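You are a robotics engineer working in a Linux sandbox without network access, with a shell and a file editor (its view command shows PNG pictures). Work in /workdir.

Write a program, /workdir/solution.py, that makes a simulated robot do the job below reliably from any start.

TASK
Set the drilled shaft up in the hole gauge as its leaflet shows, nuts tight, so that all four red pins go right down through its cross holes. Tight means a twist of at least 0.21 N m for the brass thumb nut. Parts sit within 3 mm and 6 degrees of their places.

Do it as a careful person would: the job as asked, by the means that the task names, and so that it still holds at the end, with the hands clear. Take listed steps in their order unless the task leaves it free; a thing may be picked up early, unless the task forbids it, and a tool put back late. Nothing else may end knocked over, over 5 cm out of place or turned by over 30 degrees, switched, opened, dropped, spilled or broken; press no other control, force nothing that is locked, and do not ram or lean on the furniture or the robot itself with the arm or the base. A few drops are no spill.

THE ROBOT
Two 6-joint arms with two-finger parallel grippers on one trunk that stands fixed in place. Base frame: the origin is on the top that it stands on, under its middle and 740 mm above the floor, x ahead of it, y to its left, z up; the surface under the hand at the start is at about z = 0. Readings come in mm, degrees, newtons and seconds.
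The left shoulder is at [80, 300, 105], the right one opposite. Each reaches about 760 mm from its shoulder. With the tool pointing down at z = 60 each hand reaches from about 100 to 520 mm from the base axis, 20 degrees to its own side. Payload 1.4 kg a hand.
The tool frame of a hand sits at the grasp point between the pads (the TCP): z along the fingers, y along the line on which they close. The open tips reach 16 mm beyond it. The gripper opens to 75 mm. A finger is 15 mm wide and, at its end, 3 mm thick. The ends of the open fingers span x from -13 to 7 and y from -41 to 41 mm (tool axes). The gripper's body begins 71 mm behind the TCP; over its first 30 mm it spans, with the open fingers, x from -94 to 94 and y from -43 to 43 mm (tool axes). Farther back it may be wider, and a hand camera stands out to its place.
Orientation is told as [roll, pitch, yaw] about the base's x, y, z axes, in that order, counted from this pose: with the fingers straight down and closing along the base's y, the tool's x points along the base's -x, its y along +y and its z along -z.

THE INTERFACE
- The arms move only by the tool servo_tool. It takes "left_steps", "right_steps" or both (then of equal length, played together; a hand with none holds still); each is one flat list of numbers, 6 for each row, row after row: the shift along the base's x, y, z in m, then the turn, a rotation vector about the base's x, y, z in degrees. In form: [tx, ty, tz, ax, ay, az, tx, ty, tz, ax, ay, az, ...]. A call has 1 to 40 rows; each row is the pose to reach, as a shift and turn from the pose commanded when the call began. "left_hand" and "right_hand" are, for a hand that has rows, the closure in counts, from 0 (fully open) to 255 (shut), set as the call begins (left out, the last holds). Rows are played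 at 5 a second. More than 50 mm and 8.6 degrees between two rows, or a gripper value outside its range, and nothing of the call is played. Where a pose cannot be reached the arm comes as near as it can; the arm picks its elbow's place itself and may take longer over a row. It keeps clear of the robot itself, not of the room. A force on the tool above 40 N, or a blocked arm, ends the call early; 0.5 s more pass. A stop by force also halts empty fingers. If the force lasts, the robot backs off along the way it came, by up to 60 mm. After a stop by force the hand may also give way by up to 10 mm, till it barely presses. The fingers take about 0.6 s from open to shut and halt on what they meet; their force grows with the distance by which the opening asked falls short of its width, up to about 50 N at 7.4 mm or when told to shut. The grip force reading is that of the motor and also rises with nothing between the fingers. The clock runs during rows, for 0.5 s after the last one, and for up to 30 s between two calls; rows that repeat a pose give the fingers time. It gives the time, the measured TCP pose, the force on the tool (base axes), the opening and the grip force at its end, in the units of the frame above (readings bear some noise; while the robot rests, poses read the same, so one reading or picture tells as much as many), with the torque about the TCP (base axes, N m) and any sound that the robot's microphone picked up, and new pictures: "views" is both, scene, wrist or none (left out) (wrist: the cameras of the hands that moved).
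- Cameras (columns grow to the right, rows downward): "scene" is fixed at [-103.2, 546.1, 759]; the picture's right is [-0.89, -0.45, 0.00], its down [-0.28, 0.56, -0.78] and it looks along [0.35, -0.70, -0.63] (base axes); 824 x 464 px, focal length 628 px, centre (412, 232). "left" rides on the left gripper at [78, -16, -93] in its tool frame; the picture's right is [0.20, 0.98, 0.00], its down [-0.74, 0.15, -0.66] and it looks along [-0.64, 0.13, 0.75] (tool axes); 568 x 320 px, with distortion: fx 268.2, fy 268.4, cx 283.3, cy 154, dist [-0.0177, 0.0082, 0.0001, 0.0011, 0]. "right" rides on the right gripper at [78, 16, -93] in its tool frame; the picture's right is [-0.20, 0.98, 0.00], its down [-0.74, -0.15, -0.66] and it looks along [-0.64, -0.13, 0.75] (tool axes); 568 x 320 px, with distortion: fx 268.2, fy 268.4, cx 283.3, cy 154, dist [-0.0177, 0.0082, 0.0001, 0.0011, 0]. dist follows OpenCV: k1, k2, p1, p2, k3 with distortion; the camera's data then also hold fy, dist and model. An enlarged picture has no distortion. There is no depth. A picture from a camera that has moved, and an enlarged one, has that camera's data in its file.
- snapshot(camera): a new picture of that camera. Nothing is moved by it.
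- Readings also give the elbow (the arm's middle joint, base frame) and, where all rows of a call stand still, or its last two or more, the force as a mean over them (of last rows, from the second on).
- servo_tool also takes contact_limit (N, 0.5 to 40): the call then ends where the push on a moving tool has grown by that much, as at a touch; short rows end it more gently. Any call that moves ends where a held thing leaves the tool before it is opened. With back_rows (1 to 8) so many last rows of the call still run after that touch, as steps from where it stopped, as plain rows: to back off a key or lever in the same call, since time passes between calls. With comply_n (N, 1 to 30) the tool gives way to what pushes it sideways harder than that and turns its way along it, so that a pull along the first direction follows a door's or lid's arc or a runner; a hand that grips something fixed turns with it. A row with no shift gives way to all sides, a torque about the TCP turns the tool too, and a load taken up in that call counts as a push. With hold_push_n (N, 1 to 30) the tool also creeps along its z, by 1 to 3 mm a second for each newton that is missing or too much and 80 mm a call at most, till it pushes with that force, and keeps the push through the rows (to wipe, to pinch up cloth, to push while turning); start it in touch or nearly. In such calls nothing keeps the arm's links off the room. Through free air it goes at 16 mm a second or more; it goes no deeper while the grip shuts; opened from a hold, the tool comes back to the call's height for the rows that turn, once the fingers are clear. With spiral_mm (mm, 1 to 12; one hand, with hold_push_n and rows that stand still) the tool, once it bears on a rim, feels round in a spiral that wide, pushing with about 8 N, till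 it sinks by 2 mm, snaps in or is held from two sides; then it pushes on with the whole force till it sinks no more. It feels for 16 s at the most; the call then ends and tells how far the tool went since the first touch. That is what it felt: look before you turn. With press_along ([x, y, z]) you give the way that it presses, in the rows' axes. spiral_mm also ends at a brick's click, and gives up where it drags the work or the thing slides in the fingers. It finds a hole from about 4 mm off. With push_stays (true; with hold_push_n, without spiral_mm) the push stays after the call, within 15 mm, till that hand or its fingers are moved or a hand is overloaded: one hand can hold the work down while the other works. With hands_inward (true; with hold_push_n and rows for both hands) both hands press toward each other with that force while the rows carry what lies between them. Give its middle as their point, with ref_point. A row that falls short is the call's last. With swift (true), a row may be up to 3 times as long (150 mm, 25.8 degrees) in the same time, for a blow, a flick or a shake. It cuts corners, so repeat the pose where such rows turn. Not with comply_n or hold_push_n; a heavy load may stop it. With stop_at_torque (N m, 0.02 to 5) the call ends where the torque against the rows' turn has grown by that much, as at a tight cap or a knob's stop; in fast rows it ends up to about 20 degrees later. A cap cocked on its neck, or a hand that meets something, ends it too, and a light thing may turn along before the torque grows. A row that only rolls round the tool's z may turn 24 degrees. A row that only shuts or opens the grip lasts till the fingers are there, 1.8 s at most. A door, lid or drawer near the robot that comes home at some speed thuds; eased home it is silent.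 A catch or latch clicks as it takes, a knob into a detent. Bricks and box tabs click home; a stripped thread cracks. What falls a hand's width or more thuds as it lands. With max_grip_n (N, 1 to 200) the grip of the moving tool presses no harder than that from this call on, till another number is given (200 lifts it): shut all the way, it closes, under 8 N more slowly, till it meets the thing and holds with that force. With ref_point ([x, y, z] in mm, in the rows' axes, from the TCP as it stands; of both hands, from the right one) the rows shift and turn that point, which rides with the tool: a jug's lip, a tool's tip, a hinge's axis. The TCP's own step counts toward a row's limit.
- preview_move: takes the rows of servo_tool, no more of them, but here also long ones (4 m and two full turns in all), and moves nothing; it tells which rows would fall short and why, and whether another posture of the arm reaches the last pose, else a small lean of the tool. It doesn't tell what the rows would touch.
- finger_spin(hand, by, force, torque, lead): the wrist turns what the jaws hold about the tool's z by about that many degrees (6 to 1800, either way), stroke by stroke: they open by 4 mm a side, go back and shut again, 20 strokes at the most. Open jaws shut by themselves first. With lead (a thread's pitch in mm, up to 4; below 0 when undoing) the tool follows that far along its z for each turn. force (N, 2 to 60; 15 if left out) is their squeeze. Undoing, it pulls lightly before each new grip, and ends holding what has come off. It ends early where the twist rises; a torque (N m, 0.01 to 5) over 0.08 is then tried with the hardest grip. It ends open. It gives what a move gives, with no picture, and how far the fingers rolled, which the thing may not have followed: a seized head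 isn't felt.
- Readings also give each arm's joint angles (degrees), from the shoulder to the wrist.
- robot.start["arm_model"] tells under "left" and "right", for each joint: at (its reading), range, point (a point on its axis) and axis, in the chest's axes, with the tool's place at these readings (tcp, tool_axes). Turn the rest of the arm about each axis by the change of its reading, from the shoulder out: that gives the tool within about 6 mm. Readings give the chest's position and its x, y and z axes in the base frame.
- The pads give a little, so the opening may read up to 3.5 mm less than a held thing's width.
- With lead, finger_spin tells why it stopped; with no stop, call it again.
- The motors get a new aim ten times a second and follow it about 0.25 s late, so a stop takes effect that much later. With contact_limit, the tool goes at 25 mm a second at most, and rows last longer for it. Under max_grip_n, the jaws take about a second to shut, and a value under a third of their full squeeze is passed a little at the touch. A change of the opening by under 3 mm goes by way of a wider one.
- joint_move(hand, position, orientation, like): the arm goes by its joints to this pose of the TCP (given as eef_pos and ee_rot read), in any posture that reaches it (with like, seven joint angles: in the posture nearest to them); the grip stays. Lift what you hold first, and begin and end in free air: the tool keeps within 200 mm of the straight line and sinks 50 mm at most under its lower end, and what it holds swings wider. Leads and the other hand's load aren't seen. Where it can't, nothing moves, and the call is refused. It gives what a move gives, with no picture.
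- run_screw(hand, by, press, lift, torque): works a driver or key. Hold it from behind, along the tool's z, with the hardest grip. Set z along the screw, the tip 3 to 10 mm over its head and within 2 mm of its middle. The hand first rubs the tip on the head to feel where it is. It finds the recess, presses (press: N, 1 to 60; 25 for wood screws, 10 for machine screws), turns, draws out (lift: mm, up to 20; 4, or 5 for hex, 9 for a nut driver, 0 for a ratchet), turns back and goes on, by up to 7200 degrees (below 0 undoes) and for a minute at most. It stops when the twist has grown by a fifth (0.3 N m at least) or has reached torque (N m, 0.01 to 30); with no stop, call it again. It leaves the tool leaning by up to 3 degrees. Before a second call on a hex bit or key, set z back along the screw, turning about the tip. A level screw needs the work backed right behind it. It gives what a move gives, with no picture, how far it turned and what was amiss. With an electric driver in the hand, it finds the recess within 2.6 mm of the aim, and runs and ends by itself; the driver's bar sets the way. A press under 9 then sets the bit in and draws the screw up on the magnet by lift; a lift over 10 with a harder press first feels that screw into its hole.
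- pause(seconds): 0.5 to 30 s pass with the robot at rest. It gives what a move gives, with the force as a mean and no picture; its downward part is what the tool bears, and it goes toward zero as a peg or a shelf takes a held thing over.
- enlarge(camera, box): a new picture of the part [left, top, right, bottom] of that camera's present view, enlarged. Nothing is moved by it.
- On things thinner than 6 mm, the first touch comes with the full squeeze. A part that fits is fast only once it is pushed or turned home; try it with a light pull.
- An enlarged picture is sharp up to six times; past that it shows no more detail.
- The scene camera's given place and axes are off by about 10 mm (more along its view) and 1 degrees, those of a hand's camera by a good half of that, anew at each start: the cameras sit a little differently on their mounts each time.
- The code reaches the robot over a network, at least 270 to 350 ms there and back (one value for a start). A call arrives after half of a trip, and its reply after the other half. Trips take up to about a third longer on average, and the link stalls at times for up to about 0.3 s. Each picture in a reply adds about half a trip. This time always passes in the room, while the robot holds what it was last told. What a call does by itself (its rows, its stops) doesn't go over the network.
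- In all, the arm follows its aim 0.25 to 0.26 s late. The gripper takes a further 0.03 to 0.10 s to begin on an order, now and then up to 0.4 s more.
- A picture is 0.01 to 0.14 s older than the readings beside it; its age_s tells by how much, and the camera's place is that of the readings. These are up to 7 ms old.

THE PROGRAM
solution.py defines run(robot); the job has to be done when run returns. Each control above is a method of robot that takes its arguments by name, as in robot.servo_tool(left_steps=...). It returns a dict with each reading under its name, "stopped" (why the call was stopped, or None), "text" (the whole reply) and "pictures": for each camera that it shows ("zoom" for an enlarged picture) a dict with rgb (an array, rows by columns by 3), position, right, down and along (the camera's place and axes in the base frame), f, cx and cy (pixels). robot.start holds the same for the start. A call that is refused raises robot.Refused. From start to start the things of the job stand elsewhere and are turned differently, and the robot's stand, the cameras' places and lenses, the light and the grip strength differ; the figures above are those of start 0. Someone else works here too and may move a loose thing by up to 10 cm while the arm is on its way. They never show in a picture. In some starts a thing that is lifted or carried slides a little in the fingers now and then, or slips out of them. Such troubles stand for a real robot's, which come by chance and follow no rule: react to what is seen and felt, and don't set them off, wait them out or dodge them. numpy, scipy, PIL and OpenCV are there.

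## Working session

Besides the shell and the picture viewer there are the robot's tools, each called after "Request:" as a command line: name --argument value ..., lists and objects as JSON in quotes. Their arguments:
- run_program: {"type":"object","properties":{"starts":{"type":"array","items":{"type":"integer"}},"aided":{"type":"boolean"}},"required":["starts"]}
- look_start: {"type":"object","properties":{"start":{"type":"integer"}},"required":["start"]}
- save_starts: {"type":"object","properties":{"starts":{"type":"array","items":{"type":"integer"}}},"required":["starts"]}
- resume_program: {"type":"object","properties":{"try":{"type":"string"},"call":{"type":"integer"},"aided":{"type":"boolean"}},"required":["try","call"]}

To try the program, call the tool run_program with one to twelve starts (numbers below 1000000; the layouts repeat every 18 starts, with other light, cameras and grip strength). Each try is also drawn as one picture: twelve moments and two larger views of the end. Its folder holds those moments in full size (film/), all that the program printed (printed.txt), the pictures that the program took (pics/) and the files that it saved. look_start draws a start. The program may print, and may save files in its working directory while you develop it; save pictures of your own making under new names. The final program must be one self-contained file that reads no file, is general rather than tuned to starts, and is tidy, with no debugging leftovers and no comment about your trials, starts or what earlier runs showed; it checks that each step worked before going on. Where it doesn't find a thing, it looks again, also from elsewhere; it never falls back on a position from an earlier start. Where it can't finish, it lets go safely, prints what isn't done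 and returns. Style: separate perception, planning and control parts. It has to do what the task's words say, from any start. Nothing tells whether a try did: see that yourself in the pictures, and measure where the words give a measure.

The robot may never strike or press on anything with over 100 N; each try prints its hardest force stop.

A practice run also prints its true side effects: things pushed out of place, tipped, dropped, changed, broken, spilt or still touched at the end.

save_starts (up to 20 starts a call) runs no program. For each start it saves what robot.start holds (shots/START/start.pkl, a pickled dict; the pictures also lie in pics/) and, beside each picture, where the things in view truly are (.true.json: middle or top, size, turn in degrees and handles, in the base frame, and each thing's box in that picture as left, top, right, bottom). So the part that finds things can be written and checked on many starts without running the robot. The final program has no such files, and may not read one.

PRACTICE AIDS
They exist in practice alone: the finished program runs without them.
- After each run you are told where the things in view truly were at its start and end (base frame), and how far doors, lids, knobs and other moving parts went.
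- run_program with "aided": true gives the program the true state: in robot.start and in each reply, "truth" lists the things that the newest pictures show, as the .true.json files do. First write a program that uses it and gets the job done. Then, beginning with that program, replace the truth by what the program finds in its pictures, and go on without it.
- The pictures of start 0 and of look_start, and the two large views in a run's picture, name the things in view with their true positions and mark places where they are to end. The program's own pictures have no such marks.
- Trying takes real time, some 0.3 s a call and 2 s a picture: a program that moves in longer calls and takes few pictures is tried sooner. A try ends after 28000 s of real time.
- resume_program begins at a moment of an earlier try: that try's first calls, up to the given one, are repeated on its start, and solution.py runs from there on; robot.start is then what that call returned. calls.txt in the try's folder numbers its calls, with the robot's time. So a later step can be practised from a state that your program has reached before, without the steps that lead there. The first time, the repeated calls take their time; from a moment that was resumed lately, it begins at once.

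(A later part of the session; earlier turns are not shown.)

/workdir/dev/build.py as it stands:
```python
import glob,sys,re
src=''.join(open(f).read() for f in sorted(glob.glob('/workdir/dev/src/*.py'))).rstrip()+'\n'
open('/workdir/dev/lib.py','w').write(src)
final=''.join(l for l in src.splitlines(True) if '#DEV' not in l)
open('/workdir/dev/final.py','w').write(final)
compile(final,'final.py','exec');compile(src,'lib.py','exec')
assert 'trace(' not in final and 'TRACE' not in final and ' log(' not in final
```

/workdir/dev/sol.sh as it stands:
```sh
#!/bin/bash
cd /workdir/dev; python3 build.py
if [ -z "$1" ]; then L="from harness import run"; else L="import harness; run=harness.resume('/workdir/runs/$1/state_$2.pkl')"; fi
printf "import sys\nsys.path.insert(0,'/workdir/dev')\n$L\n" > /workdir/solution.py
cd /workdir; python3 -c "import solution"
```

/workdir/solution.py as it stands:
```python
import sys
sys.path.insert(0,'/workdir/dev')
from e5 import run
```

```bash
cd /workdir/dev; cat src/30_parts.py; cat src/25_hand.py
```

```text
# ======================================================================================
# The parts of the gauge: how they look, lie and may be gripped, and where they belong
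# ======================================================================================

PLATE = 18.0                    # height of the base's top
BAR_LEVEL = PLATE + 35          # height of the posts
STUDS, DOWELS, PIN_HOLES = (101.1, -101.1), (61.2, -61.2), (13, -13, 39, -39)
ALONG_X = pose(rotation=np.array([Y, Z, X]).T)

# A way of lying: the footprint (half sizes, at a level) that a tint then fills, the poses that share it, and
# whether it comes only from a fall, or from being kept in a holder.
Lie = namedtuple("Lie", "tint level footprint poses fallen kept", defaults=[False, False])
# A place in the gauge: how far above it the part first touches, and the points that must meet.
Seat = namedtuple("Seat", "name kind pose entry feelers")


class Grip:
    """The tool's pose in the part's frame, the width between the fingers and a penalty."""

    def __init__(self, tool, width, cost):
        self.tool, self.width, self.cost = tool, width, cost


class Kind:
    """A kind of thing.

    twins are the turns after which it is the same as before; found is the least share of its edges that a
    picture must bear out; makeshifts are (pose, penalty) in which it may be left in a seat if no hand gets it home.
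    """

    def __init__(self, name, count, shape, boxes, lies, twins=(), grips=(), spheres=(), found=0.72, makeshifts=()):
        self.name, self.count, self.shape, self.boxes, self.lies = name, count, shape, boxes, lies
        self.twins, self.found, self.makeshifts = [pose(rotation=twin) for twin in twins], found, list(makeshifts)
        self.grips, self.spheres = grips, np.array(spheres, float)
        self.middle = (shape.corners.min(0) + shape.corners.max(0)) / 2
        self.size = float(np.linalg.norm(shape.corners - self.middle, axis=1).max())
        self.heart = carry(inverse(lies[0].poses[0]), lies[0].level * Z)

    def spheres_at(self, place):
        return np.c_[carry(place, self.spheres[:, :3]), self.spheres[:, 3]]


def grip_at(bite, closing, tilt, width, place, cost=0.0):
    """A grip from above, tilted about its closing axis, with the point bite at place in the tool."""
    ahead = turn(np.multiply(closing, tilt)) @ -Z
    rotation = np.array([np.cross(closing, ahead), closing, ahead]).T
    return Grip(pose(bite - rotation @ place, rotation), width, cost)


def low_grip(bite, tilt, lean, width, height, less=0.0):
    """A grip of a point at a height over the table, as deep as the fingertips of a leaning hand may go, or less."""
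    down = rot_y(-lean) @ Z
    side = (3 * down[0] - 1) * X
    depth = ((FINGER_TIP - side) @ down).max() - height + 0.6
    return grip_at(bite, Y, tilt, width, side + (depth + less) / down[2] * Z, 6 * less)


def lying(middle, rotation, height, span):
    """Poses with the point middle at a height, turned about the upright through a span of angles."""
    return [pose(height * Z, rot_z(yaw) @ rotation) @ pose(-middle) for yaw in range(0, span, 30)]


def make_base():
    shape = Shape(teal, 2.5)
    shape.block((-125, -44.85, 2.4), (125, 44.85, PLATE), 0.5)
    boxes = [((-125, -45, 0), (125, 45, PLATE), 0)]
    for x in STUDS:
        top = BAR_LEVEL + 24.2
        shape.lathe(pose((x, 0, 0)), [(0, PLATE), (10, PLATE), (10, BAR_LEVEL - 1.6), (8.4, BAR_LEVEL),
                                      (4, BAR_LEVEL), (4, top - 1), (3, top), (0, top)])
        boxes += [((x - 10, -10, 0), (x + 10, 10, BAR_LEVEL), 10), ((x - 4, -4, 0), (x + 4, 4, top), 4)]
    for x, y in itertools.product(DOWELS, (13, -13)):
        shape.lathe(pose((x, y, PLATE)), [(0, 0), (2.95, 0), (2.95, 8), (2.35, 8.6), (0, 8.6)])
        boxes.append(((x - 3, y - 3, 0), (x + 3, y + 3, PLATE + 8.6), 3))
    return Kind("base", 1, shape, boxes, [Lie(teal, 12, (125, 45), [pose()])])


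def make_holder():
    shape = Shape(None, 2.5)
    shape.block((-40, -40, 0), (40, 40, 35), 0.5)
    return Kind("pin holder", 1, shape, [((-41, -41, 0), (41, 41, 35), 0)], [Lie(wood, 22, (42, 42), [pose()])])


def make_vee():
    shape = Shape(None, 1.5)
    half = [(0, 0), (23, 0), (23, 30), (11, 30), (0, 19)]
    shape.prism(ALONG_X, half[1:] + [(-y, z) for y, z in half[3:0:-1]], -10, 10)
    for sign in (1, -1):
        shape.solid([(x, sign * y, z) for x in (-10, 10) for y, z in half])
        shape.ring(pose(sign * 13 * Y), 4.3, 0, (0, -1), (-1, -1), 2)
    middle = 15 * Z
    lies = [Lie(slate, height, (27, 27), lying(middle, rotation, height, span), rotation[2, 2] < 1)
            for rotation, height, span in ((rot_x(0), 15, 180), (rot_y(90), 10, 360), (rot_x(90), 23, 360),
                                           (rot_x(180), 15, 180))]
    grips = [grip_at(middle, closing, tilt, width, (-2, 0, 8), cost)
             for closing, width, cost in ((Y, 46, 0), (X, 20, 3)) for tilt in range(-180, 180, 15)]
    grips += [low_grip(middle, 90 * sign + lean, lean, 46, 10, 1) for sign in (1, -1) for lean in (45, -45, 55, -55)]
    spheres = [(x, y, z, 5) for x in (-6, 6) for y in (-19, -6, 6, 19) for z in (5, 25)]
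    return Kind("vee block", 2, shape, [((-10, -23, 0), (10, 23, 30), 0)], lies, (rot_z(0), rot_z(180)), grips, spheres)


def make_shaft():
    shape = Shape(lit, 2.5)
    half = [(5, 73.8), (4, 73.8), (4, 90), (0, 90)]
    shape.lathe(ALONG_X, [(r, -x) for r, x in half[::-1]] + half)
    angles = np.radians(np.arange(15, 360, 30.0))
    radial = np.c_[np.cos(angles), np.sin(angles), 0 * angles]
    for x, sign in itertools.product(PIN_HOLES, (1, -1)):
        rim = 1.6 * radial + np.sqrt(25 - (1.6 * radial[:, 1:2]) ** 2) * sign * Z
        outward = unit(rim * (0, 1, 1))
        shape.add(rim + x * X, unit(np.cross(outward, radial)), outward, -outward - 0.1 * radial, 2, True)
    lies = [Lie(unwooden, 21, (68, 4.5), [pose((x, 0, 21)) for x in range(-21, 22, 7)], kept=True),
            Lie(gleam, 5, (90, 4.5), [pose(5 * Z, rot_x(roll)) for roll in range(0, 180, 30)], True)]
    grips = [grip_at(0 * Z, Y, tilt, 10, (-2, 0, depth), cost) for tilt in (0, 15, -15) for depth, cost in ((6, 0), (11, 8))]
    grips = [Grip(pose(rotation=rot_x(roll)) @ grip.tool, 10, grip.cost) for grip in grips for roll in range(-90, 90, 10)]
    twins = [rot_z(yaw) @ rot_x(roll) for yaw in (0, 180) for roll in (0, 180)]
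    return Kind("shaft", 1, shape, [((-90, -5, -5), (90, 5, 5), 0)], lies, twins, grips,
                [(x, 0, 0, 5) for x in np.linspace(-86, 86, 19)], 0.56,
                [(pose(rotation=rot_x(sign * roll)), 150 + 2 * roll) for roll in (20, 40, 60) for sign in (1, -1)])


def make_bar():
    shape = Shape(yellow, 2.5)
    shape.prism(pose(), [(-116, -14), (116, -14), (116, 14), (-116, 14)], 0, 12)
    shape.solid(list(itertools.product((-116, 116), (-14, 14), (0, 10.3))))
    for x, radius in [(x, 1.78) for x in PIN_HOLES] + [(x, 4.28) for x in STUDS]:
        shape.ring(pose(x * X), radius + 1.4, 12, (0, 1), (-1, 1))
        shape.ring(pose(x * X), radius, 10.6, (-1, 1), (-1, 0))
    grips = [grip_at(6 * Z, Y, tilt, 28, (-1, 0, 10)) for tilt in (0, 10, -10, 20, -20)]
    return Kind("bar", 1, shape, [((-116, -14, 0), (116, 14, 12), 0)], [Lie(yellow, 9, (116, 14), [pose()])],
                (rot_z(0), rot_z(180)), grips, [(x, y, 6, 6) for x in np.linspace(-111, 111, 21) for y in (-9, 9)])


def make_nut():
    shape = Shape(None, 1.5, 0.8)
    shape.lathe(pose(), [(0, 7), (14.85, 7), (14.85, 16), (0, 16)])
    shape.lathe(pose(), [(0, 0), (8, 0), (8, 7), (0, 7)], 0.5)
    shape.ring(pose(), 4.9, 16, (0, 1), (-1, 1))
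    shape.ring(pose(), 4.9, 0, (0, -1), (-1, -1))
    middle = 11.5 * Z
    lies = [Lie(brass, 13, (14, 14), [pose()]),
            Lie(brass, 14, (12, 12), lying(middle, rot_x(90), 14.8, 360), True),
            Lie(brass, 14, (13, 13), lying(middle, rot_x(46.7), 13.8, 360), True),
            Lie(brass, 8, (14, 14), lying(middle, rot_x(180), 4.5, 1), True)]
    grips = [grip_at(middle, Y, tilt, 29.5, (0, 0, 7.5)) for tilt in sorted(range(-135, 136, 15), key=abs)]
    grips += [low_grip(middle, 180 + tilt, tilt, 29.5, 4.5) for tilt in range(-60, 61, 15)]
    spheres = [(9 * np.cos(a), 9 * np.sin(a), 11, 6) for a in np.arange(8) * np.pi / 4] + [(0, 0, 7, 7)]
    return Kind("thumb nut", 2, shape, [((-15, -15, 0), (15, 15, 16), 15)], lies,
                [rot_z(yaw) for yaw in range(0, 360, 15)], grips, spheres)


def make_pin():
    shape = Shape(red, 1.2)
    shape.lathe(pose(), [(0, 0), (6, 0), (7, 1), (7, 19), (6, 20), (0, 20)], tinted=True)
    shape.lathe(pose(), [(0, -30), (0.4, -30), (1.4, -25.6), (1.4, 0), (0, 0)], 0.5)
    lies = [Lie(red, 45, (8, 8), [pose(35 * Z)], kept=True), Lie(red, 7, (8, 8), lying(10 * Z, rot_y(90), 7, 360))]
    grips = [grip_at(10 * Z, Y, tilt, 14, (-1, 0, 9)) for tilt in (0, -15, 15, -30, 30)]
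    grips += [low_grip(11 * Z, sign * tilt, sign * (tilt - 90), 14, 7, less) for sign in (1, -1)
              for tilt in (55, 62, 70, 80, 90, 105, 120) for less in ((0, 2.5) if 70 < tilt < 120 else (0,))]
    spheres = [(0, 0, z, 7) for z in (5, 15)] + [(0, 0, z, 2) for z in (-7, -14, -21, -28)]
    return Kind("pin", 4, shape, [((-7, -7, 0), (7, 7, 20), 7), ((-1.5, -1.5, -30), (1.5, 1.5, 0), 1.5)], lies,
                [rot_z(yaw) for yaw in range(0, 360, 15)], grips, spheres,
                makeshifts=[(pose(short * Z), 3 * short) for short in (4, 8)])


BASE, HOLDER, VEE, SHAFT, BAR, NUT, PIN = (
    make() for make in (make_base, make_holder, make_vee, make_shaft, make_bar, make_nut, make_pin))
PARTS = (BAR, SHAFT, VEE, NUT, PIN)
LOOSE_KINDS = (HOLDER,) + PARTS
SHAFT_REST = ((-72, -20, -21), (72, 20, -12), 0), ((-72, -20, -21), (-50, 20, 2), 0), ((50, -20, -21), (72, 20, 2), 0)
STEPS = [[Seat("vee block %d" % (i + 1), VEE, pose((x, 0, PLATE)), 8.6, (13 * Y, -13 * Y)) for i, x in enumerate(DOWELS)],
         [Seat("shaft", SHAFT, pose((0, 0, PLATE + 26.07)), 12, [(x, 0, z) for x in DOWELS for z in (-7, 7)])],
         [Seat("bar", BAR, pose(BAR_LEVEL * Z), 24.2, [x * X for x in STUDS])],
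         [Seat("thumb nut %d" % (i + 1), NUT, pose((x, 0, BAR_LEVEL + 12)), 12.2, (0 * Z, 16 * Z))
          for i, x in enumerate(STUDS)],
         [Seat("pin %d" % (i + 1), PIN, pose((x, 0, BAR_LEVEL + 12)), 30, (-30 * Z, -10 * Z))
          for i, x in enumerate(PIN_HOLES)]]
SEATS = [seat for step in STEPS for seat in step]


def misfit(seat, place):
    """How far a part, at a pose in the gauge's frame, is beside its seat and how far above it."""
    misses = min((carry(place, seat.feelers) - carry(seat.pose @ twin, seat.feelers) for twin in seat.kind.twins),
                 key=lambda misses: misses.std(0).sum())
    return float(np.linalg.norm(misses[:, :2], axis=1).max()), float(misses[:, 2].max())


# ======================================================================================
# Perception: the robot's own hands and arms
# ======================================================================================

OPEN = 75.0
MOUNTS = {"right": small_move([77.9, 15.75, -93.5, -29.44, -36.2, 96.93]),
          "left": small_move([77.7, -16.25, -94.7, -34.25, -27.9, 74.75])}
# Sections of a finger: place along the tool's z, far end along its x, thickness.
FINGER = np.array([(14.0, -8.0, 3.0), (-13.4, -32.0, 7.7), (-50.8, -72.0, 23.3), (-64.0, -85.0, 23.3)])
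FINGER_FRONT = 6.3
FINGER_TIP = np.array([(FINGER_FRONT, 0, 16), (0, 0, 16), (-9.8, 0, 12)])


def finger_shape(opening):
    """The edges of the fingers that the hand's camera sees, and the solids that block its view."""
    shape = Shape(pitch=1.5)
    for sign in (1, -1):
        def corner(x, y, z):
            return np.array([x, sign * (y + opening / 2), z])
        tip, tip_out, heel = corner(6.2, -0.5, 13.4), corner(6.2, 3.0, 13.4), corner(-8.1, -0.3, 10.9)
        kink, shoulder, root = corner(6.3, 7.7, -13.4), corner(6.3, 23.3, -50.8), corner(6.3, 23.3, -63.0)
        inward, outward = -sign * Y, sign * Y + 0.3 * Z
        shape.edge(tip_out, kink, X, outward)
        shape.edge(kink + 0.05 * (shoulder - kink), shoulder + 0.05 * (kink - shoulder), X, outward)
        shape.edge(shoulder - 2 * Z, root + 2 * Z, X, sign * Y)
        shape.edge(tip, tip_out, X, Z, 2)
        shape.edge(tip - 6 * Z + 0.35 * sign * Y, corner(6.5, 3.1, -50.6), X, inward, 0.4)
        shape.edge(tip, heel, inward, Z)
        shape.edge(heel, corner(-46.5, 1.9, -32.3), inward, 0.7 * Z - X)
        if sign > 0:
            shape.edge(root - 2 * Y, root - 16 * Y, X, -Z)
    return shape


def finger_cover(opening):
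    cover = Shape()
    for sign in (1, -1):
        for sections in zip(FINGER, FINGER[1:]):
            cover.solid([(x, sign * (opening / 2 + y), z) for z, back, thickness in sections
                         for x in (back, FINGER_FRONT) for y in ((14 - z) / 30 - 0.4, thickness)])
    cover.solid(list(itertools.product((-94, 9), (-48, 48), (-100, -62))))
    return cover


@functools.lru_cache(maxsize=None)
def hand_spheres(opening):
    """Spheres (middle, radius) that wrap the hand, in the tool's frame."""
    rows = []
    for z in (16, 12, 7, 1, -6, -13, -21, -30, -40, -51, -62):
        back, thickness = (np.interp(-z, -FINGER[:, 0], FINGER[:, k]) for k in (1, 2))
        if z == 16:
            back = 0
        places = np.linspace(back, FINGER_FRONT, 2 + int((FINGER_FRONT - back) / (6 + (16 - z) / 8)))
        for x, y, sign in itertools.product(places, (0, thickness), (1, -1)):
            rows.append((x, sign * (opening / 2 + y), z, 0.05 * (16 - z)))
    rows += [(x, y, -86, 22) for x in (-76, -44, -12) for y in (-28, 0, 28)]
    rows += [(-44, 0, -115, 42), (15, 0, -108, 16), (45, 0, -102, 16), (80, -12, -96, 24), (80, 12, -96, 24)]
    return np.array(rows, float)


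class ArmModel:
    """Where a hand and its camera truly are, and the motor angles that take them to a place."""

    # Joint offsets, sag of four joints per N m, move of the arm's foot, move of the camera.
    USUAL = np.r_[0, 0, -1, 0, 0, 0, 0.04, 0.25, 0.1, 0.3, 0, 0, 0, 0, -1, 0, np.zeros(6)]
    SPREAD = np.r_[[2] * 6, 0.04, 0.15, 0.15, 0.3, 12, 12, 6, 1, 1, 1, [0.6] * 3, [0.2] * 3]

    def __init__(self, side):
        self.side = side
        self.foot = np.array([60.0, -300.0 * SIDE[side], 0.0])
        other = self.foot * (1, -1, 1)
        # Lines (end, end, distance) off which the robot keeps this hand: both arms' feet, the parked arm, trunk and mast.
        self.bounds = [(foot + (0, -73, 37), foot + (0, 73, 37), 42) for foot in (self.foot, other)]
        self.bounds += [(self.foot, self.foot + 105 * Z, 38), (other + (10, 0, 70), other + (10, 0, 370), 58),
                        (0 * Z, 110 * Z, 50), (np.array([-21, 0, 117]), np.array([-168, 0, 563]), 24)]
        self.seen_mount = MOUNTS[side]
        self.setbacks = []      # tool poses at which a step has failed
        self._set(self.USUAL)

    def _set(self, errors):
        self.offsets, self.sag = errors[:6], errors[6:10]
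        self.stand = pose(self.foot) @ small_move(errors[10:16]) @ pose(-self.foot)
        self.stand_back = inverse(self.stand)
        self.mount = self.seen_mount @ small_move(errors[16:])

    def _bend(self, joints):
        _, shoulder, elbow, wrist, lean, _ = np.radians(joints)
        pitch = shoulder + elbow + wrist
        at_wrist = 1.7 * np.sin(pitch)
        at_elbow = at_wrist + 5.3 * np.sin(shoulder + elbow - 0.24)
        loads = (at_elbow + 8.8 * np.sin(shoulder), at_elbow, at_wrist, -0.6 * np.cos(lean) * np.cos(pitch))
        bend = self.offsets.copy()
        bend[1:5] += self.sag * loads
        return bend

    def tool(self, joints):
        return self.stand @ tool_pose(self.side, joints + self._bend(joints))

    def camera(self, joints):
        return self.tool(joints) @ self.mount

    def joints(self, tool, margin=-np.inf):
        """Motor angles for a tool pose; None unless all are at least margin inside their ranges."""
        true = solve_joints(self.side, self.stand_back @ tool)
        if true is None:
            return None
        joints = true - self._bend(true - self._bend(true - self.offsets))
        return joints if joint_margin(joints) >= margin else None

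    def gaps(self, joints, carried, obstacles, table=0.0):
        """Gaps around the wrist and the spheres that it carries: first to the robot itself, then to each obstacle."""
        _, _, wrist, roll, tool = (self.stand @ frame for frame in arm_frames(self.side, joints + self._bend(joints)))
        spheres = np.vstack([np.c_[carry(tool, carried[:, :3]), carried[:, 3]],
                             np.r_[wrist[:3, 3], 45], np.r_[roll[:3, 3], 48]])
        shoulder, elbow, _, _, read = arm_frames(self.side, joints)
        points = carry(read @ inverse(tool), spheres[:, :3])
        own = min((line_distances(points, a, b) - spheres[:, 3]).min() - bound
                  for a, b, bound in self.bounds + [(shoulder[:3, 3], elbow[:3, 3], 47)])
        return np.r_[own, obstacles.gaps(spheres, table)]

    def room(self, joints, carried, obstacles, table=0.0):
        return float(self.gaps(joints, carried, obstacles, table).min())

    def find_mount(self, picture):
        """Places the camera on the hand by the open fingers in its picture; gives the fit's score."""
        shape, usual = finger_shape(OPEN), MOUNTS[self.side]
        doubt = spread((3.5, 4.0, 6.5), 0.5, usual)
        fits = [fit_shape(shape, inverse(usual), doubt, [picture], (), (6, 3, 1.5), inverse(usual @ pose(shift)))
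                for shift in itertools.product((-5, 5), (-8, 0, 8), (-6, 6))]
        best = fit_shape(shape, inverse(usual), doubt, [picture], (), (2, 1, 0.6),
                         max(fits, key=lambda fit: fit.support).pose)
        self.mount = self.seen_mount = inverse(best.pose)
        return best.score

    def calibrate(self, landmark, sightings, movable):
        """Fits the arm's errors to sightings (motor angles, pose before the camera) of a landmark.

        Gives the landmark's pose, which may slide on the table if movable, and the misfit.
        """
        def moved(scaled):
            x, y, yaw = scaled[-3:] * (40, 40, 6) * movable
            return landmark @ pose((x, y, 0), rot_z(yaw))

        def misses(scaled):
            self._set(self.USUAL + scaled[:-3] * self.SPREAD)
            place = moved(scaled)
            moves = [as_move(inverse(self.camera(joints) @ seen) @ place) for joints, seen in sightings]
            return np.r_[(np.array(moves) / (0.7, 0.7, 0.7, 0.25, 0.25, 0.25)).ravel(), scaled]

        scaled = np.zeros(len(self.USUAL) + 3)
        for loss in ("linear", "soft_l1"):
            scaled = least_squares(misses, scaled, loss=loss, f_scale=2, ftol=1e-3, max_nfev=15).x
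        return moved(scaled), float(np.median(np.abs(misses(scaled)[:6 * len(sightings)])))
```

```bash
cd /workdir/dev; rm -f drops.txt; ./sol.sh; cat ../solution.py
```

```text
import sys
sys.path.insert(0,'/workdir/dev')
from harness import run
```

Request:
run_program --starts '[74,92,77,78,80,76]'

```text
start 74: the program ran to its end; ended at 2274 s after 777 calls; force stops 0; side effects: none; picture: runs/032_start74/film.png
truly, at the start (base frame, mm): vee block middle [167.0, 57.0, 15.0], turned 70.0 degrees; vee block middle [193.0, -267.0, 15.0], turned 148.0 degrees; drilled shaft middle [433.0, 120.0, 21.0], turned -74.0 degrees; gauge bar middle [444.0, -255.0, 6.0], turned 96.0 degrees; check pin middle [256.0, 187.0, 7.0], turned 150.0 degrees; check pin middle [205.0, 108.0, 7.0], turned 117.0 degrees; check pin middle [318.0, 90.0, 7.0], turned -80.0 degrees; brass thumb nut middle [345.0, -281.0, 8.0], turned 72.0 degrees; brass thumb nut middle [372.0, -189.0, 8.0], turned 44.0 degrees; long pillar middle [382.0, 256.0, 52.0], turned 90.0 degrees; roller shaft middle [382.0, 368.0, 75.0], turned 90.0 degrees; thumb nut middle [322.0, 256.0, 16.0], turned 90.0 degrees; toothed pulley middle [322.0, 368.0, 15.0], turned 90.0 degrees; kitting board middle [292.0, 312.0, 17.0], turned -90.0 degrees; feed roller middle [262.0, 312.0, 19.0], turned 90.0 degrees; short sleeve middle [262.0, 368.0, 23.0], turned 90.0 degrees
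truly, at the end (base frame, mm): vee block middle [286.0, 1.0, 33.0], turned 90.0 degrees; vee block middle [286.0, -121.0, 33.0], turned -90.0 degrees; gauge bar middle [287.0, -60.0, 59.0], turned 90.0 degrees; check pin middle [287.0, -100.0, 60.0], turned 94.0 degrees; check pin middle [287.0, -21.0, 60.0], turned 80.0 degrees; check pin middle [286.0, -47.0, 60.0], turned 107.0 degrees; check pin middle [287.0, -73.0, 60.0], turned 80.0 degrees; brass thumb nut middle [287.0, 41.0, 73.0], turned 117.0 degrees; brass thumb nut middle [286.0, -161.0, 73.0], turned 75.0 degrees; feed unit base middle [261.0, 510.0, 63.0], turned -90.0 degrees; roller shaft middle [382.0, 368.0, 75.0], turned 90.0 degrees; short sleeve middle [262.0, 368.0, 23.0], turned 90.0 degrees; toothed pulley middle [321.0, 368.0, 15.0], turned 90.0 degrees; bronze bush middle [202.0, 368.0, 17.0], turned 90.0 degrees; top plate middle [381.0, 510.0, 5.0], turned -90.0 degrees; feed roller middle [262.0, 312.0, 19.0], turned 90.0 degrees
Trying again: the fingers did not close on the pin
Trying again: the pin is not seen between the fingers
Trying again: the fingers do not get round the pin
Trying again: no hand can bring in the pin
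The shaft is set up, with all four pins down.
seated 10 clock 2273.9

start 92: the program ran to its end; ended at 1622 s after 618 calls; force stops 0; side effects: none; picture: runs/032_start92/film.png
truly, at the start (base frame, mm): vee block middle [167.0, 57.0, 15.0], turned 70.0 degrees; vee block middle [193.0, -267.0, 15.0], turned 148.0 degrees; drilled shaft middle [433.0, 120.0, 21.0], turned -74.0 degrees; gauge bar middle [444.0, -255.0, 6.0], turned 96.0 degrees; check pin middle [256.0, 187.0, 7.0], turned 150.0 degrees; check pin middle [345.0, 204.0, 7.0], turned 113.0 degrees; brass thumb nut middle [345.0, -281.0, 8.0], turned 72.0 degrees; brass thumb nut middle [372.0, -189.0, 8.0], turned 44.0 degrees; long pillar middle [382.0, 256.0, 52.0], turned 90.0 degrees; roller shaft middle [382.0, 368.0, 75.0], turned 90.0 degrees; thumb nut middle [322.0, 256.0, 16.0], turned 90.0 degrees; toothed pulley middle [322.0, 368.0, 15.0], turned 90.0 degrees; kitting board middle [292.0, 312.0, 17.0], turned -90.0 degrees; feed roller middle [262.0, 312.0, 19.0], turned 90.0 degrees; short sleeve middle [262.0, 368.0, 23.0], turned 90.0 degrees; pin holder middle [311.0, 140.0, 18.0], turned -90.0 degrees
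truly, at the end (base frame, mm): vee block middle [287.0, 1.0, 33.0], turned 90.0 degrees; vee block middle [286.0, -121.0, 33.0], turned 90.0 degrees; gauge bar middle [286.0, -60.0, 59.0], turned -90.0 degrees; check pin middle [286.0, -47.0, 60.0], turned 107.0 degrees; check pin middle [287.0, -21.0, 60.0], turned 64.0 degrees; check pin middle [286.0, -99.0, 60.0], turned 95.0 degrees; check pin middle [286.0, -72.0, 60.0], turned 78.0 degrees; brass thumb nut middle [286.0, 41.0, 73.0], turned 117.0 degrees; brass thumb nut middle [286.0, -161.0, 73.0], turned 73.0 degrees; feed unit base middle [261.0, 510.0, 63.0], turned -90.0 degrees; short sleeve middle [262.0, 368.0, 23.0], turned 90.0 degrees; toothed pulley middle [322.0, 368.0, 15.0], turned 90.0 degrees; bronze bush middle [202.0, 368.0, 17.0], turned 90.0 degrees; top plate middle [381.0, 510.0, 5.0], turned -90.0 degrees; feed roller middle [262.0, 312.0, 19.0], turned 90.0 degrees; kitting board middle [292.0, 312.0, 17.0], turned -90.0 degrees
The shaft is set up, with all four pins down.
seated 10 clock 1622.2

start 77: the program ran to its end; ended at 1602 s after 596 calls; force stops 0; side effects: none; picture: runs/032_start77/film.png
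truly, at the start (base frame, mm): vee block middle [150.0, -221.0, 15.0], turned -21.0 degrees; vee block middle [298.0, -381.0, 15.0], turned 49.0 degrees; drilled shaft middle [384.0, 157.0, 21.0], turned -102.0 degrees; gauge bar middle [401.0, -139.0, 6.0], turned -89.0 degrees; check pin middle [98.0, 176.0, 7.0], turned -25.0 degrees; check pin middle [239.0, 168.0, 30.0], turned 90.0 degrees; check pin middle [300.0, 145.0, 7.0], turned -45.0 degrees; brass thumb nut middle [333.0, -119.0, 8.0], turned -18.0 degrees; brass thumb nut middle [294.0, -242.0, 8.0], turned -18.0 degrees; long pillar middle [332.0, 306.0, 52.0], turned 90.0 degrees; roller shaft middle [332.0, 418.0, 75.0], turned 90.0 degrees; thumb nut middle [272.0, 306.0, 16.0], turned 90.0 degrees; single shaft rest middle [384.0, 157.0, 12.0], turned -102.0 degrees; pin holder middle [261.0, 190.0, 18.0], turned -90.0 degrees; kitting board middle [242.0, 362.0, 17.0], turned -90.0 degrees; toothed pulley middle [272.0, 418.0, 15.0], turned 90.0 degrees
truly, at the end (base frame, mm): vee block middle [237.0, -71.0, 33.0], turned 90.0 degrees; vee block middle [237.0, 51.0, 33.0], turned 90.0 degrees; gauge bar middle [237.0, -10.0, 59.0], turned -90.0 degrees; check pin middle [237.0, 3.0, 60.0], turned 42.0 degrees; check pin middle [236.0, -23.0, 60.0], turned -132.0 degrees; check pin middle [237.0, 29.0, 60.0], turned 44.0 degrees; check pin middle [236.0, -49.0, 60.0], turned -106.0 degrees; brass thumb nut middle [236.0, -111.0, 73.0], turned -26.0 degrees; brass thumb nut middle [237.0, 91.0, 73.0], turned 14.0 degrees; roller shaft middle [332.0, 418.0, 75.0], turned 90.0 degrees; toothed pulley middle [272.0, 418.0, 15.0], turned 90.0 degrees; short sleeve middle [212.0, 418.0, 23.0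], turned 90.0 degrees; feed roller middle [212.0, 362.0, 19.0], turned 90.0 degrees; kitting board middle [242.0, 362.0, 17.0], turned -90.0 degrees; bronze bush middle [152.0, 418.0, 17.0], turned 90.0 degrees; feed unit base middle [211.0, 560.0, 63.0], turned -90.0 degrees
Trying again: the thumb nut is not seen between the fingers
The shaft is set up, with all four pins down.
seated 10 clock 1602.0

start 78: the program ran to its end; ended at 1607 s after 556 calls; force stops 0; side effects: none; picture: runs/032_start78/film.png
truly, at the start (base frame, mm): vee block middle [397.0, -338.0, 15.0], turned -69.0 degrees; vee block middle [242.0, -255.0, 15.0], turned -19.0 degrees; drilled shaft middle [415.0, 55.0, 21.0], turned -88.0 degrees; gauge bar middle [420.0, -175.0, 6.0], turned -90.0 degrees; check pin middle [127.0, 123.0, 7.0], turned -32.0 degrees; check pin middle [289.0, 118.0, 30.0], turned 90.0 degrees; check pin middle [341.0, 88.0, 7.0], turned -78.0 degrees; brass thumb nut middle [368.0, -131.0, 8.0], turned 124.0 degrees; brass thumb nut middle [357.0, -231.0, 8.0], turned 162.0 degrees; long pillar middle [381.0, 256.0, 52.0], turned 90.0 degrees; roller shaft middle [381.0, 368.0, 75.0], turned 90.0 degrees; toothed pulley middle [321.0, 368.0, 15.0], turned 90.0 degrees; kitting board middle [291.0, 312.0, 17.0], turned -90.0 degrees; feed roller middle [261.0, 312.0, 19.0], turned 90.0 degrees; short sleeve middle [261.0, 368.0, 23.0], turned 90.0 degrees; pin holder middle [311.0, 140.0, 18.0], turned -90.0 degrees
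truly, at the end (base frame, mm): vee block middle [287.0, 1.0, 33.0], turned 90.0 degrees; vee block middle [287.0, -121.0, 33.0], turned -90.0 degrees; gauge bar middle [286.0, -60.0, 59.0], turned -90.0 degrees; check pin middle [287.0, -73.0, 60.0], turned 78.0 degrees; check pin middle [287.0, -47.0, 60.0], turned -55.0 degrees; check pin middle [287.0, -99.0, 60.0], turned 6.0 degrees; check pin middle [286.0, -20.0, 90.0], turned -82.0 degrees; brass thumb nut middle [286.0, 41.0, 73.0], turned 143.0 degrees; brass thumb nut middle [286.0, -161.0, 73.0], turned -173.0 degrees; short sleeve middle [261.0, 368.0, 23.0], turned 90.0 degrees; toothed pulley middle [321.0, 368.0, 15.0], turned 90.0 degrees; feed roller middle [261.0, 312.0, 19.0], turned 90.0 degrees; kitting board middle [291.0, 312.0, 17.0], turned -90.0 degrees; feed roller middle [201.0, 312.0, 19.0], turned 90.0 degrees; long pillar middle [382.0, 256.0, 52.0], turned 90.0 degrees; feed roller leaflet middle [570.0, 510.0, 133.0], turned -90.0 degrees
Trying again: the right arm was stopped in row 12 (right hand): the held thing left the tool; the commanded pose is now the measured one
Trying again: the bar is not seen between the fingers
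The shaft is set up, with all four pins down.
seated 10 clock 1607.1

start 80: the program ran to its end; ended at 1563 s after 568 calls; force stops 0; side effects: none; picture: runs/032_start80/film.png
truly, at the start (base frame, mm): vee block middle [70.0, -491.0, 15.0], turned -106.0 degrees; vee block middle [192.0, -320.0, 15.0], turned 53.0 degrees; drilled shaft middle [431.0, -205.0, 21.0], turned -91.0 degrees; gauge bar middle [428.0, -544.0, 6.0], turned -83.0 degrees; check pin middle [136.0, -129.0, 7.0], turned 179.0 degrees; check pin middle [363.0, -150.0, 30.0], turned 83.0 degrees; check pin middle [314.0, -188.0, 30.0], turned 83.0 degrees; check pin middle [379.0, -205.0, 7.0], turned -21.0 degrees; brass thumb nut middle [357.0, -594.0, 8.0], turned 170.0 degrees; brass thumb nut middle [333.0, -655.0, 8.0], turned -130.0 degrees; roller shaft middle [382.0, 352.0, 75.0], turned 90.0 degrees; toothed pulley middle [322.0, 352.0, 15.0], turned 90.0 degrees; top plate middle [382.0, 210.0, 5.0], turned -90.0 degrees; single shaft rest middle [431.0, -205.0, 12.0], turned -90.0 degrees; hole gauge base middle [287.0, -360.0, 39.0], turned -90.0 degrees; short sleeve middle [262.0, 352.0, 23.0], turned 90.0 degrees
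truly, at the end (base frame, mm): vee block middle [286.0, -421.0, 33.0], turned -90.0 degrees; vee block middle [286.0, -299.0, 33.0], turned 90.0 degrees; drilled shaft middle [286.0, -360.0, 44.0], turned 90.0 degrees; gauge bar middle [286.0, -360.0, 59.0], turned -90.0 degrees; check pin middle [286.0, -399.0, 60.0], turned 84.0 degrees; check pin middle [286.0, -321.0, 60.0], turned -25.0 degrees; check pin middle [286.0, -373.0, 60.0], turned -37.0 degrees; check pin middle [286.0, -347.0, 60.0], turned 49.0 degrees; brass thumb nut middle [286.0, -259.0, 73.0], turned -96.0 degrees; brass thumb nut middle [286.0, -461.0, 73.0], turned 177.0 degrees; feed roller middle [262.0, 408.0, 19.0], turned 90.0 degrees; thumb nut middle [322.0, 464.0, 16.0], turned 90.0 degrees; long pillar middle [382.0, 464.0, 52.0], turned 90.0 degrees; kitting board middle [292.0, 408.0, 17.0], turned -90.0 degrees; bronze bush middle [202.0, 464.0, 17.0], turned 90.0 degrees; feed roller middle [202.0, 408.0, 19.0], turned 90.0 degrees
The shaft is set up, with all four pins down.
seated 10 clock 1563.3

start 76: the program ran to its end; ended at 1423 s after 530 calls; force stops 0; side effects: none; picture: runs/032_start76/film.png
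truly, at the start (base frame, mm): vee block middle [372.0, -48.0, 15.0], turned 106.0 degrees; vee block middle [239.0, -249.0, 15.0], turned -15.0 degrees; drilled shaft middle [427.0, 65.0, 21.0], turned -90.0 degrees; gauge bar middle [427.0, -190.0, 6.0], turned -90.0 degrees; check pin middle [117.0, 136.0, 7.0], turned -96.0 degrees; check pin middle [369.0, 157.0, 30.0], turned 81.0 degrees; check pin middle [319.0, 120.0, 30.0], turned 81.0 degrees; check pin middle [363.0, 114.0, 30.0], turned 81.0 degrees; brass thumb nut middle [348.0, -259.0, 8.0], turned 134.0 degrees; brass thumb nut middle [284.0, -318.0, 8.0], turned -166.0 degrees; long pillar middle [382.0, 256.0, 52.0], turned 90.0 degrees; roller shaft middle [382.0, 368.0, 75.0], turned 90.0 degrees; toothed pulley middle [322.0, 368.0, 15.0], turned 90.0 degrees; kitting board middle [292.0, 312.0, 17.0], turned -90.0 degrees; feed roller middle [262.0, 312.0, 19.0], turned 90.0 degrees; short sleeve middle [262.0, 368.0, 23.0], turned 90.0 degrees
truly, at the end (base frame, mm): vee block middle [287.0, 1.0, 33.0], turned 90.0 degrees; vee block middle [286.0, -121.0, 33.0], turned 90.0 degrees; gauge bar middle [287.0, -60.0, 59.0], turned -90.0 degrees; check pin middle [287.0, -21.0, 60.0], turned 103.0 degrees; check pin middle [287.0, -47.0, 60.0], turned 22.0 degrees; check pin middle [287.0, -99.0, 60.0], turned 62.0 degrees; check pin middle [287.0, -73.0, 60.0], turned 65.0 degrees; brass thumb nut middle [286.0, -161.0, 73.0], turned 169.0 degrees; brass thumb nut middle [287.0, 41.0, 73.0], turned -109.0 degrees; short sleeve middle [262.0, 368.0, 23.0], turned 90.0 degrees; top plate middle [381.0, 510.0, 5.0], turned -90.0 degrees; kitting board middle [292.0, 312.0, 17.0], turned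 -90.0 degrees; feed roller middle [202.0, 312.0, 19.0], turned 90.0 degrees; long pillar middle [382.0, 256.0, 52.0], turned 90.0 degrees; feed roller leaflet middle [570.0, 510.0, 133.0], turned -90.0 degrees; navy work shirt middle [111.0, -686.0, 18.0]
The shaft is set up, with all four pins down.
seated 10 clock 1423.3
```

```bash
cd /workdir/dev; cat f.sh; grep -E "MOVE|TROUBLE|DROP|short r" ../runs/032_start78/log.txt | cut -c1-170; tail -60 ../runs/032_start78/log.txt | cut -c1-170
```

```text
#!/bin/bash
# usage: f.sh run_start from to [exclude]
grep -v -E "gauge|cand|twist|search|${4:-XXXX}" /workdir/runs/$1/log.txt | grep -v -E "confirm.*[0-9] $" | awk -v a=$2 -v b=$3 '$1>=a && $1<=b' | sed 's/, /,/g' | cut -c1-${W:-150}
 209 MOVE call 69 real 138 vee block 2 right c12 from [ 377. -335.    1.] tilt 1>0 open 66>66 w46 short 0
 271 MOVE call 94 real 182 vee block 1 right c17 from [ 224. -252.    1.] tilt 15>15 open 66>66 w46 short 0
 297 TROUBLE the right arm was stopped in row 12 (right hand): the held thing left the tool; the commanded pose is now the measured one
 310 MOVE call 108 real 206 vee block 1 right c19 from [ 274. -346.    1.] tilt 15>15 open 66>66 w46 short 0
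 378 MOVE call 135 real 262 shaft left c26 from [399.  57.  21.] tilt 0>0 open 30>30 w10 short 0
 442 MOVE call 158 real 300 bar right c10 from [ 400. -172.    1.] tilt 0>0 open 48>48 w28 short 0
 464 TROUBLE the bar is not seen between the fingers
 480 MOVE call 168 real 318 bar right c12 from [ 407. -240.    1.] tilt 0>0 open 48>48 w28 short 0
 540 MOVE call 193 real 358 thumb nut 1 right c4 from [ 339. -230.   -1.] tilt 0>0 open 50>50 w30 short 0
 823 MOVE call 296 real 571 thumb nut 2 right c12 from [ 350. -129.   -0.] tilt 0>0 open 50>50 w30 short 0
1124 MOVE call 403 real 826 pin 1 right c246 from [298.  86.   7.] tilt -21>-15 open 21>34 w14 relay [150. -48.   7.]
1198 MOVE call 421 real 876 pin 1 left c134 from [105. 121.   8.] tilt -15>-15 open 34>34 w14 relay [125.  72.   7.]
1264 MOVE call 437 real 913 pin 1 right c73 from [126.  73.   6.] tilt -35>55 open 34>34 w14 short 0
1349 MOVE call 466 real 973 pin 4 left c77 from [150. -48.   6.] tilt -28>62 open 34>34 w14 short 4
1433 MOVE call 493 real 1021 pin 2 left c69 from [316. 164.  35.] tilt 1>0 open 34>21 w14 short 0
1506 MOVE call 519 real 1070 pin 3 right c58 from [272. 119.  35.] tilt 0>0 open 34>34 w14 short 0
1472     load pin s0.86 v0.49  [0.0, 0.0, -0.0, 0.2, -0.1, 0.0] #261
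1472     gauge  s0.77 v0.88  [0.1, -0.4, -0.0, 0.4, 0.1, -0.2] #262
1472   sight pin 2 [[-1.7, 1.8, 48.1], [-1.9, 1.9, 48.1]] cmd [-0.3, 1.0, 43.0] F [0.7, 0.0, 1.1] w 12.8
1476     load pin s0.82 v0.49  [-0.0, 0.0, 0.0, -0.1, 0.0, -0.0] #263
1476     gauge  s0.73 v0.88  [-0.6, 1.2, 0.3, 0.0, 0.0, 0.2] #264
1476   sight pin 2 [[-0.4, -1.3, 34.0], [-0.3, -1.3, 34.0]] cmd [-0.0, -1.2, 34.2] F [0.2, -0.9, 0.2] w 12.8
1481     load pin s0.81 v0.49  [-0.0, 0.0, 0.0, 0.1, -0.0, 0.0] #265
1481     gauge  s0.75 v0.88  [-0.6, 0.1, -0.2, -0.1, 0.0, 0.1] #266
1481   sight pin 2 [[-0.2, -0.3, 34.4], [-0.1, -0.2, 34.4]] cmd [0.1, -0.2, 34.7] F [-0.8, 2.2, -1.4] w 12.8
1485     load pin s0.83 v0.44  [-0.0, 0.0, -0.0, 0.0, 0.1, -0.0] #267
1485     gauge  s0.75 v0.87  [0.6, -0.4, 0.5, 0.0, -0.0, -0.1] #268
1485   sight pin 2 [[-0.3, -0.2, 23.9], [-0.3, -0.2, 23.9]] cmd [-0.5, 0.4, 24.0] F [0.7, -1.9, 1.2] w 12.8
1490     load pin s0.86 v0.34  [0.0, 0.0, -0.0, 0.1, 0.0, 0.0] #269
1490     gauge  s0.76 v0.86  [-0.2, 0.0, -0.1, -0.0, 0.0, -0.0] #270
1490   sight pin 2 [[-0.1, -0.6, 14.4], [-0.0, -0.6, 14.4]] cmd [0.1, -0.1, 14.0] F [0.9, -0.7, 0.9] w 12.8
1494     load pin s0.90 v0.27  [-0.0, 0.0, 0.0, -0.0, -0.1, -0.0] #271
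1494     gauge  s0.79 v0.87  [-0.0, 0.7, -0.1, -0.1, -0.0, 0.1] #272
1494   sight pin 2 [[-0.1, -0.4, 4.8], [-0.1, -0.5, 4.8]] cmd [0.1, -0.8, 4.5] F [0.0, -1.6, 0.7] w 12.8
1498     load pin s0.90 v0.27  [0.0, -0.0, -0.0, 0.1, 0.1, 0.0] #273
1498     gauge  s0.79 v0.87  [0.5, -0.6, 0.2, 0.1, 0.0, -0.1] #274
1498   sight pin 2 [[-0.3, -0.1, -0.4], [-0.3, -0.1, -0.4]] cmd [-0.6, 0.7, -3.6] F [1.5, -1.5, 2.0] w 12.8
1506     gauge  s0.76 v0.84  [-0.7, -0.1, 0.0, 0.2, 0.2, -0.0] #275
1506     check pin s0.85 v0.82  [0.4, -1.3] #276
1506 MOVE call 519 real 1070 pin 3 right c58 from [272. 119.  35.] tilt 0>0 open 34>34 w14 short 0
1530     confirm pin s0.87 v0.68 [270.5, 120.7, 34.3] 198.6 #277
1539     at grip pin s0.93 v0.65  [0.6, -0.7, -1.7] #278
1541 gripped 12.6 14
1545     load pin s0.94 v0.51  [0.1, 0.0, -0.2, 0.1, 1.0, -0.0] #279
1552     load pin s0.79 v0.51  [0.1, 0.0, -0.2, -0.0, -0.0, 0.0] #280
1552     gauge  s0.86 v0.45  [0.6, -0.1, 0.5, 0.1, -0.4, -0.3] #281
1552   sight pin 3 [[-1.1, 1.2, 42.7], [-1.2, 1.4, 42.7]] cmd [0.3, 0.4, 42.5] F [1.6, 2.9, 0.9] w 12.6
1556     load pin s0.78 v0.51  [0.0, -0.0, -0.0, -0.1, 0.1, 0.0] #282
1556     gauge  s0.87 v0.44  [-0.6, -0.4, -0.4, 0.1, 0.0, 0.3] #283
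1556   sight pin 3 [[0.8, -0.7, 36.1], [0.7, -0.6, 36.1]] cmd [0.6, -0.3, 35.9] F [0.7, -0.5, 0.5] w 12.6
1560     load pin s0.80 v0.51  [0.0, -0.0, -0.0, -0.1, -0.1, 0.0] #284
1560     gauge  s0.87 v0.44  [0.2, 0.2, -0.1, 0.0, -0.0, -0.1] #285
1560   sight pin 3 [[-0.6, 0.0, 34.3], [-0.5, 0.1, 34.3]] cmd [-0.4, 0.1, 34.6] F [0.6, 0.6, 0.2] w 12.6
1565     load pin s0.79 v0.49  [-0.1, 0.0, 0.0, 0.1, 0.3, -0.0] #286
1565     gauge  s0.86 v0.44  [-0.1, 0.4, 0.0, 0.0, 0.2, -0.0] #287
1565   sight pin 3 [[-0.2, -0.2, 26.2], [-0.3, -0.2, 26.2]] cmd [-0.3, -0.3, 24.4] F [1.1, 1.5, 0.7] w 12.6
1569     load pin s0.79 v0.40  [0.1, 0.0, -0.1, -0.2, -0.3, 0.0] #288
1569     gauge  s0.85 v0.42  [0.7, -0.1, -0.0, -0.1, -0.1, -0.1] #289
1569   sight pin 3 [[-0.4, 0.2, 16.8], [-0.3, 0.2, 16.8]] cmd [-0.5, -0.1, 16.3] F [-1.8, -1.2, -1.0] w 12.6
1574     load pin s0.73 v0.32  [0.0, -0.0, -0.0, -0.0, -0.0, 0.0] #290
1574     gauge  s0.84 v0.41  [-0.2, -0.1, -0.0, 0.0, 0.1, 0.1] #291
1574   sight pin 3 [[-0.3, 0.2, 7.1], [-0.2, 0.2, 7.1]] cmd [0.1, 0.1, 6.9] F [-2.2, -1.1, -0.6] w 12.6
1578     load pin s0.75 v0.31  [0.0, 0.0, -0.0, -0.0, 0.1, 0.0] #292
1578     gauge  s0.85 v0.37  [-0.7, -0.1, -0.1, -0.0, 0.2, 0.0] #293
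1578   sight pin 3 [[0.1, 0.1, 0.2], [0.1, 0.2, 0.2]] cmd [0.6, 0.1, -2.6] F [0.1, 0.7, 1.4] w 12.6
1586     gauge  s0.86 v0.71  [1.7, 0.0, 0.3, 0.1, -0.6, -0.2] #294
1586     check pin s0.91 v0.82  [0.3, -1.3] #295
1590     gauge  s0.91 v0.57  [-0.2, -0.5, 1.0, 0.6, -0.4, 0.2] #296
1590     check pin s0.92 v0.93  [0.2, -0.5] #297
1593     gauge  s0.90 v0.60  [0.5, -0.8, 0.5, 0.5, -0.4, 0.2] #298
1593     check pin s0.92 v0.93  [0.5, -0.1] #299
1595     gauge  s0.93 v0.57  [1.2, 0.7, 0.8, 0.4, -0.2, -0.2] #300
1595     check pin s0.93 v0.98  [0.1, -0.3] #301
1598     gauge  s0.95 v0.58  [1.4, -1.7, 1.1, 0.2, -0.8, 0.1] #302
1598     check pin s0.95 v1.00  [1.3, -0.4] #303
1607 END real 1129 cpu 167
```

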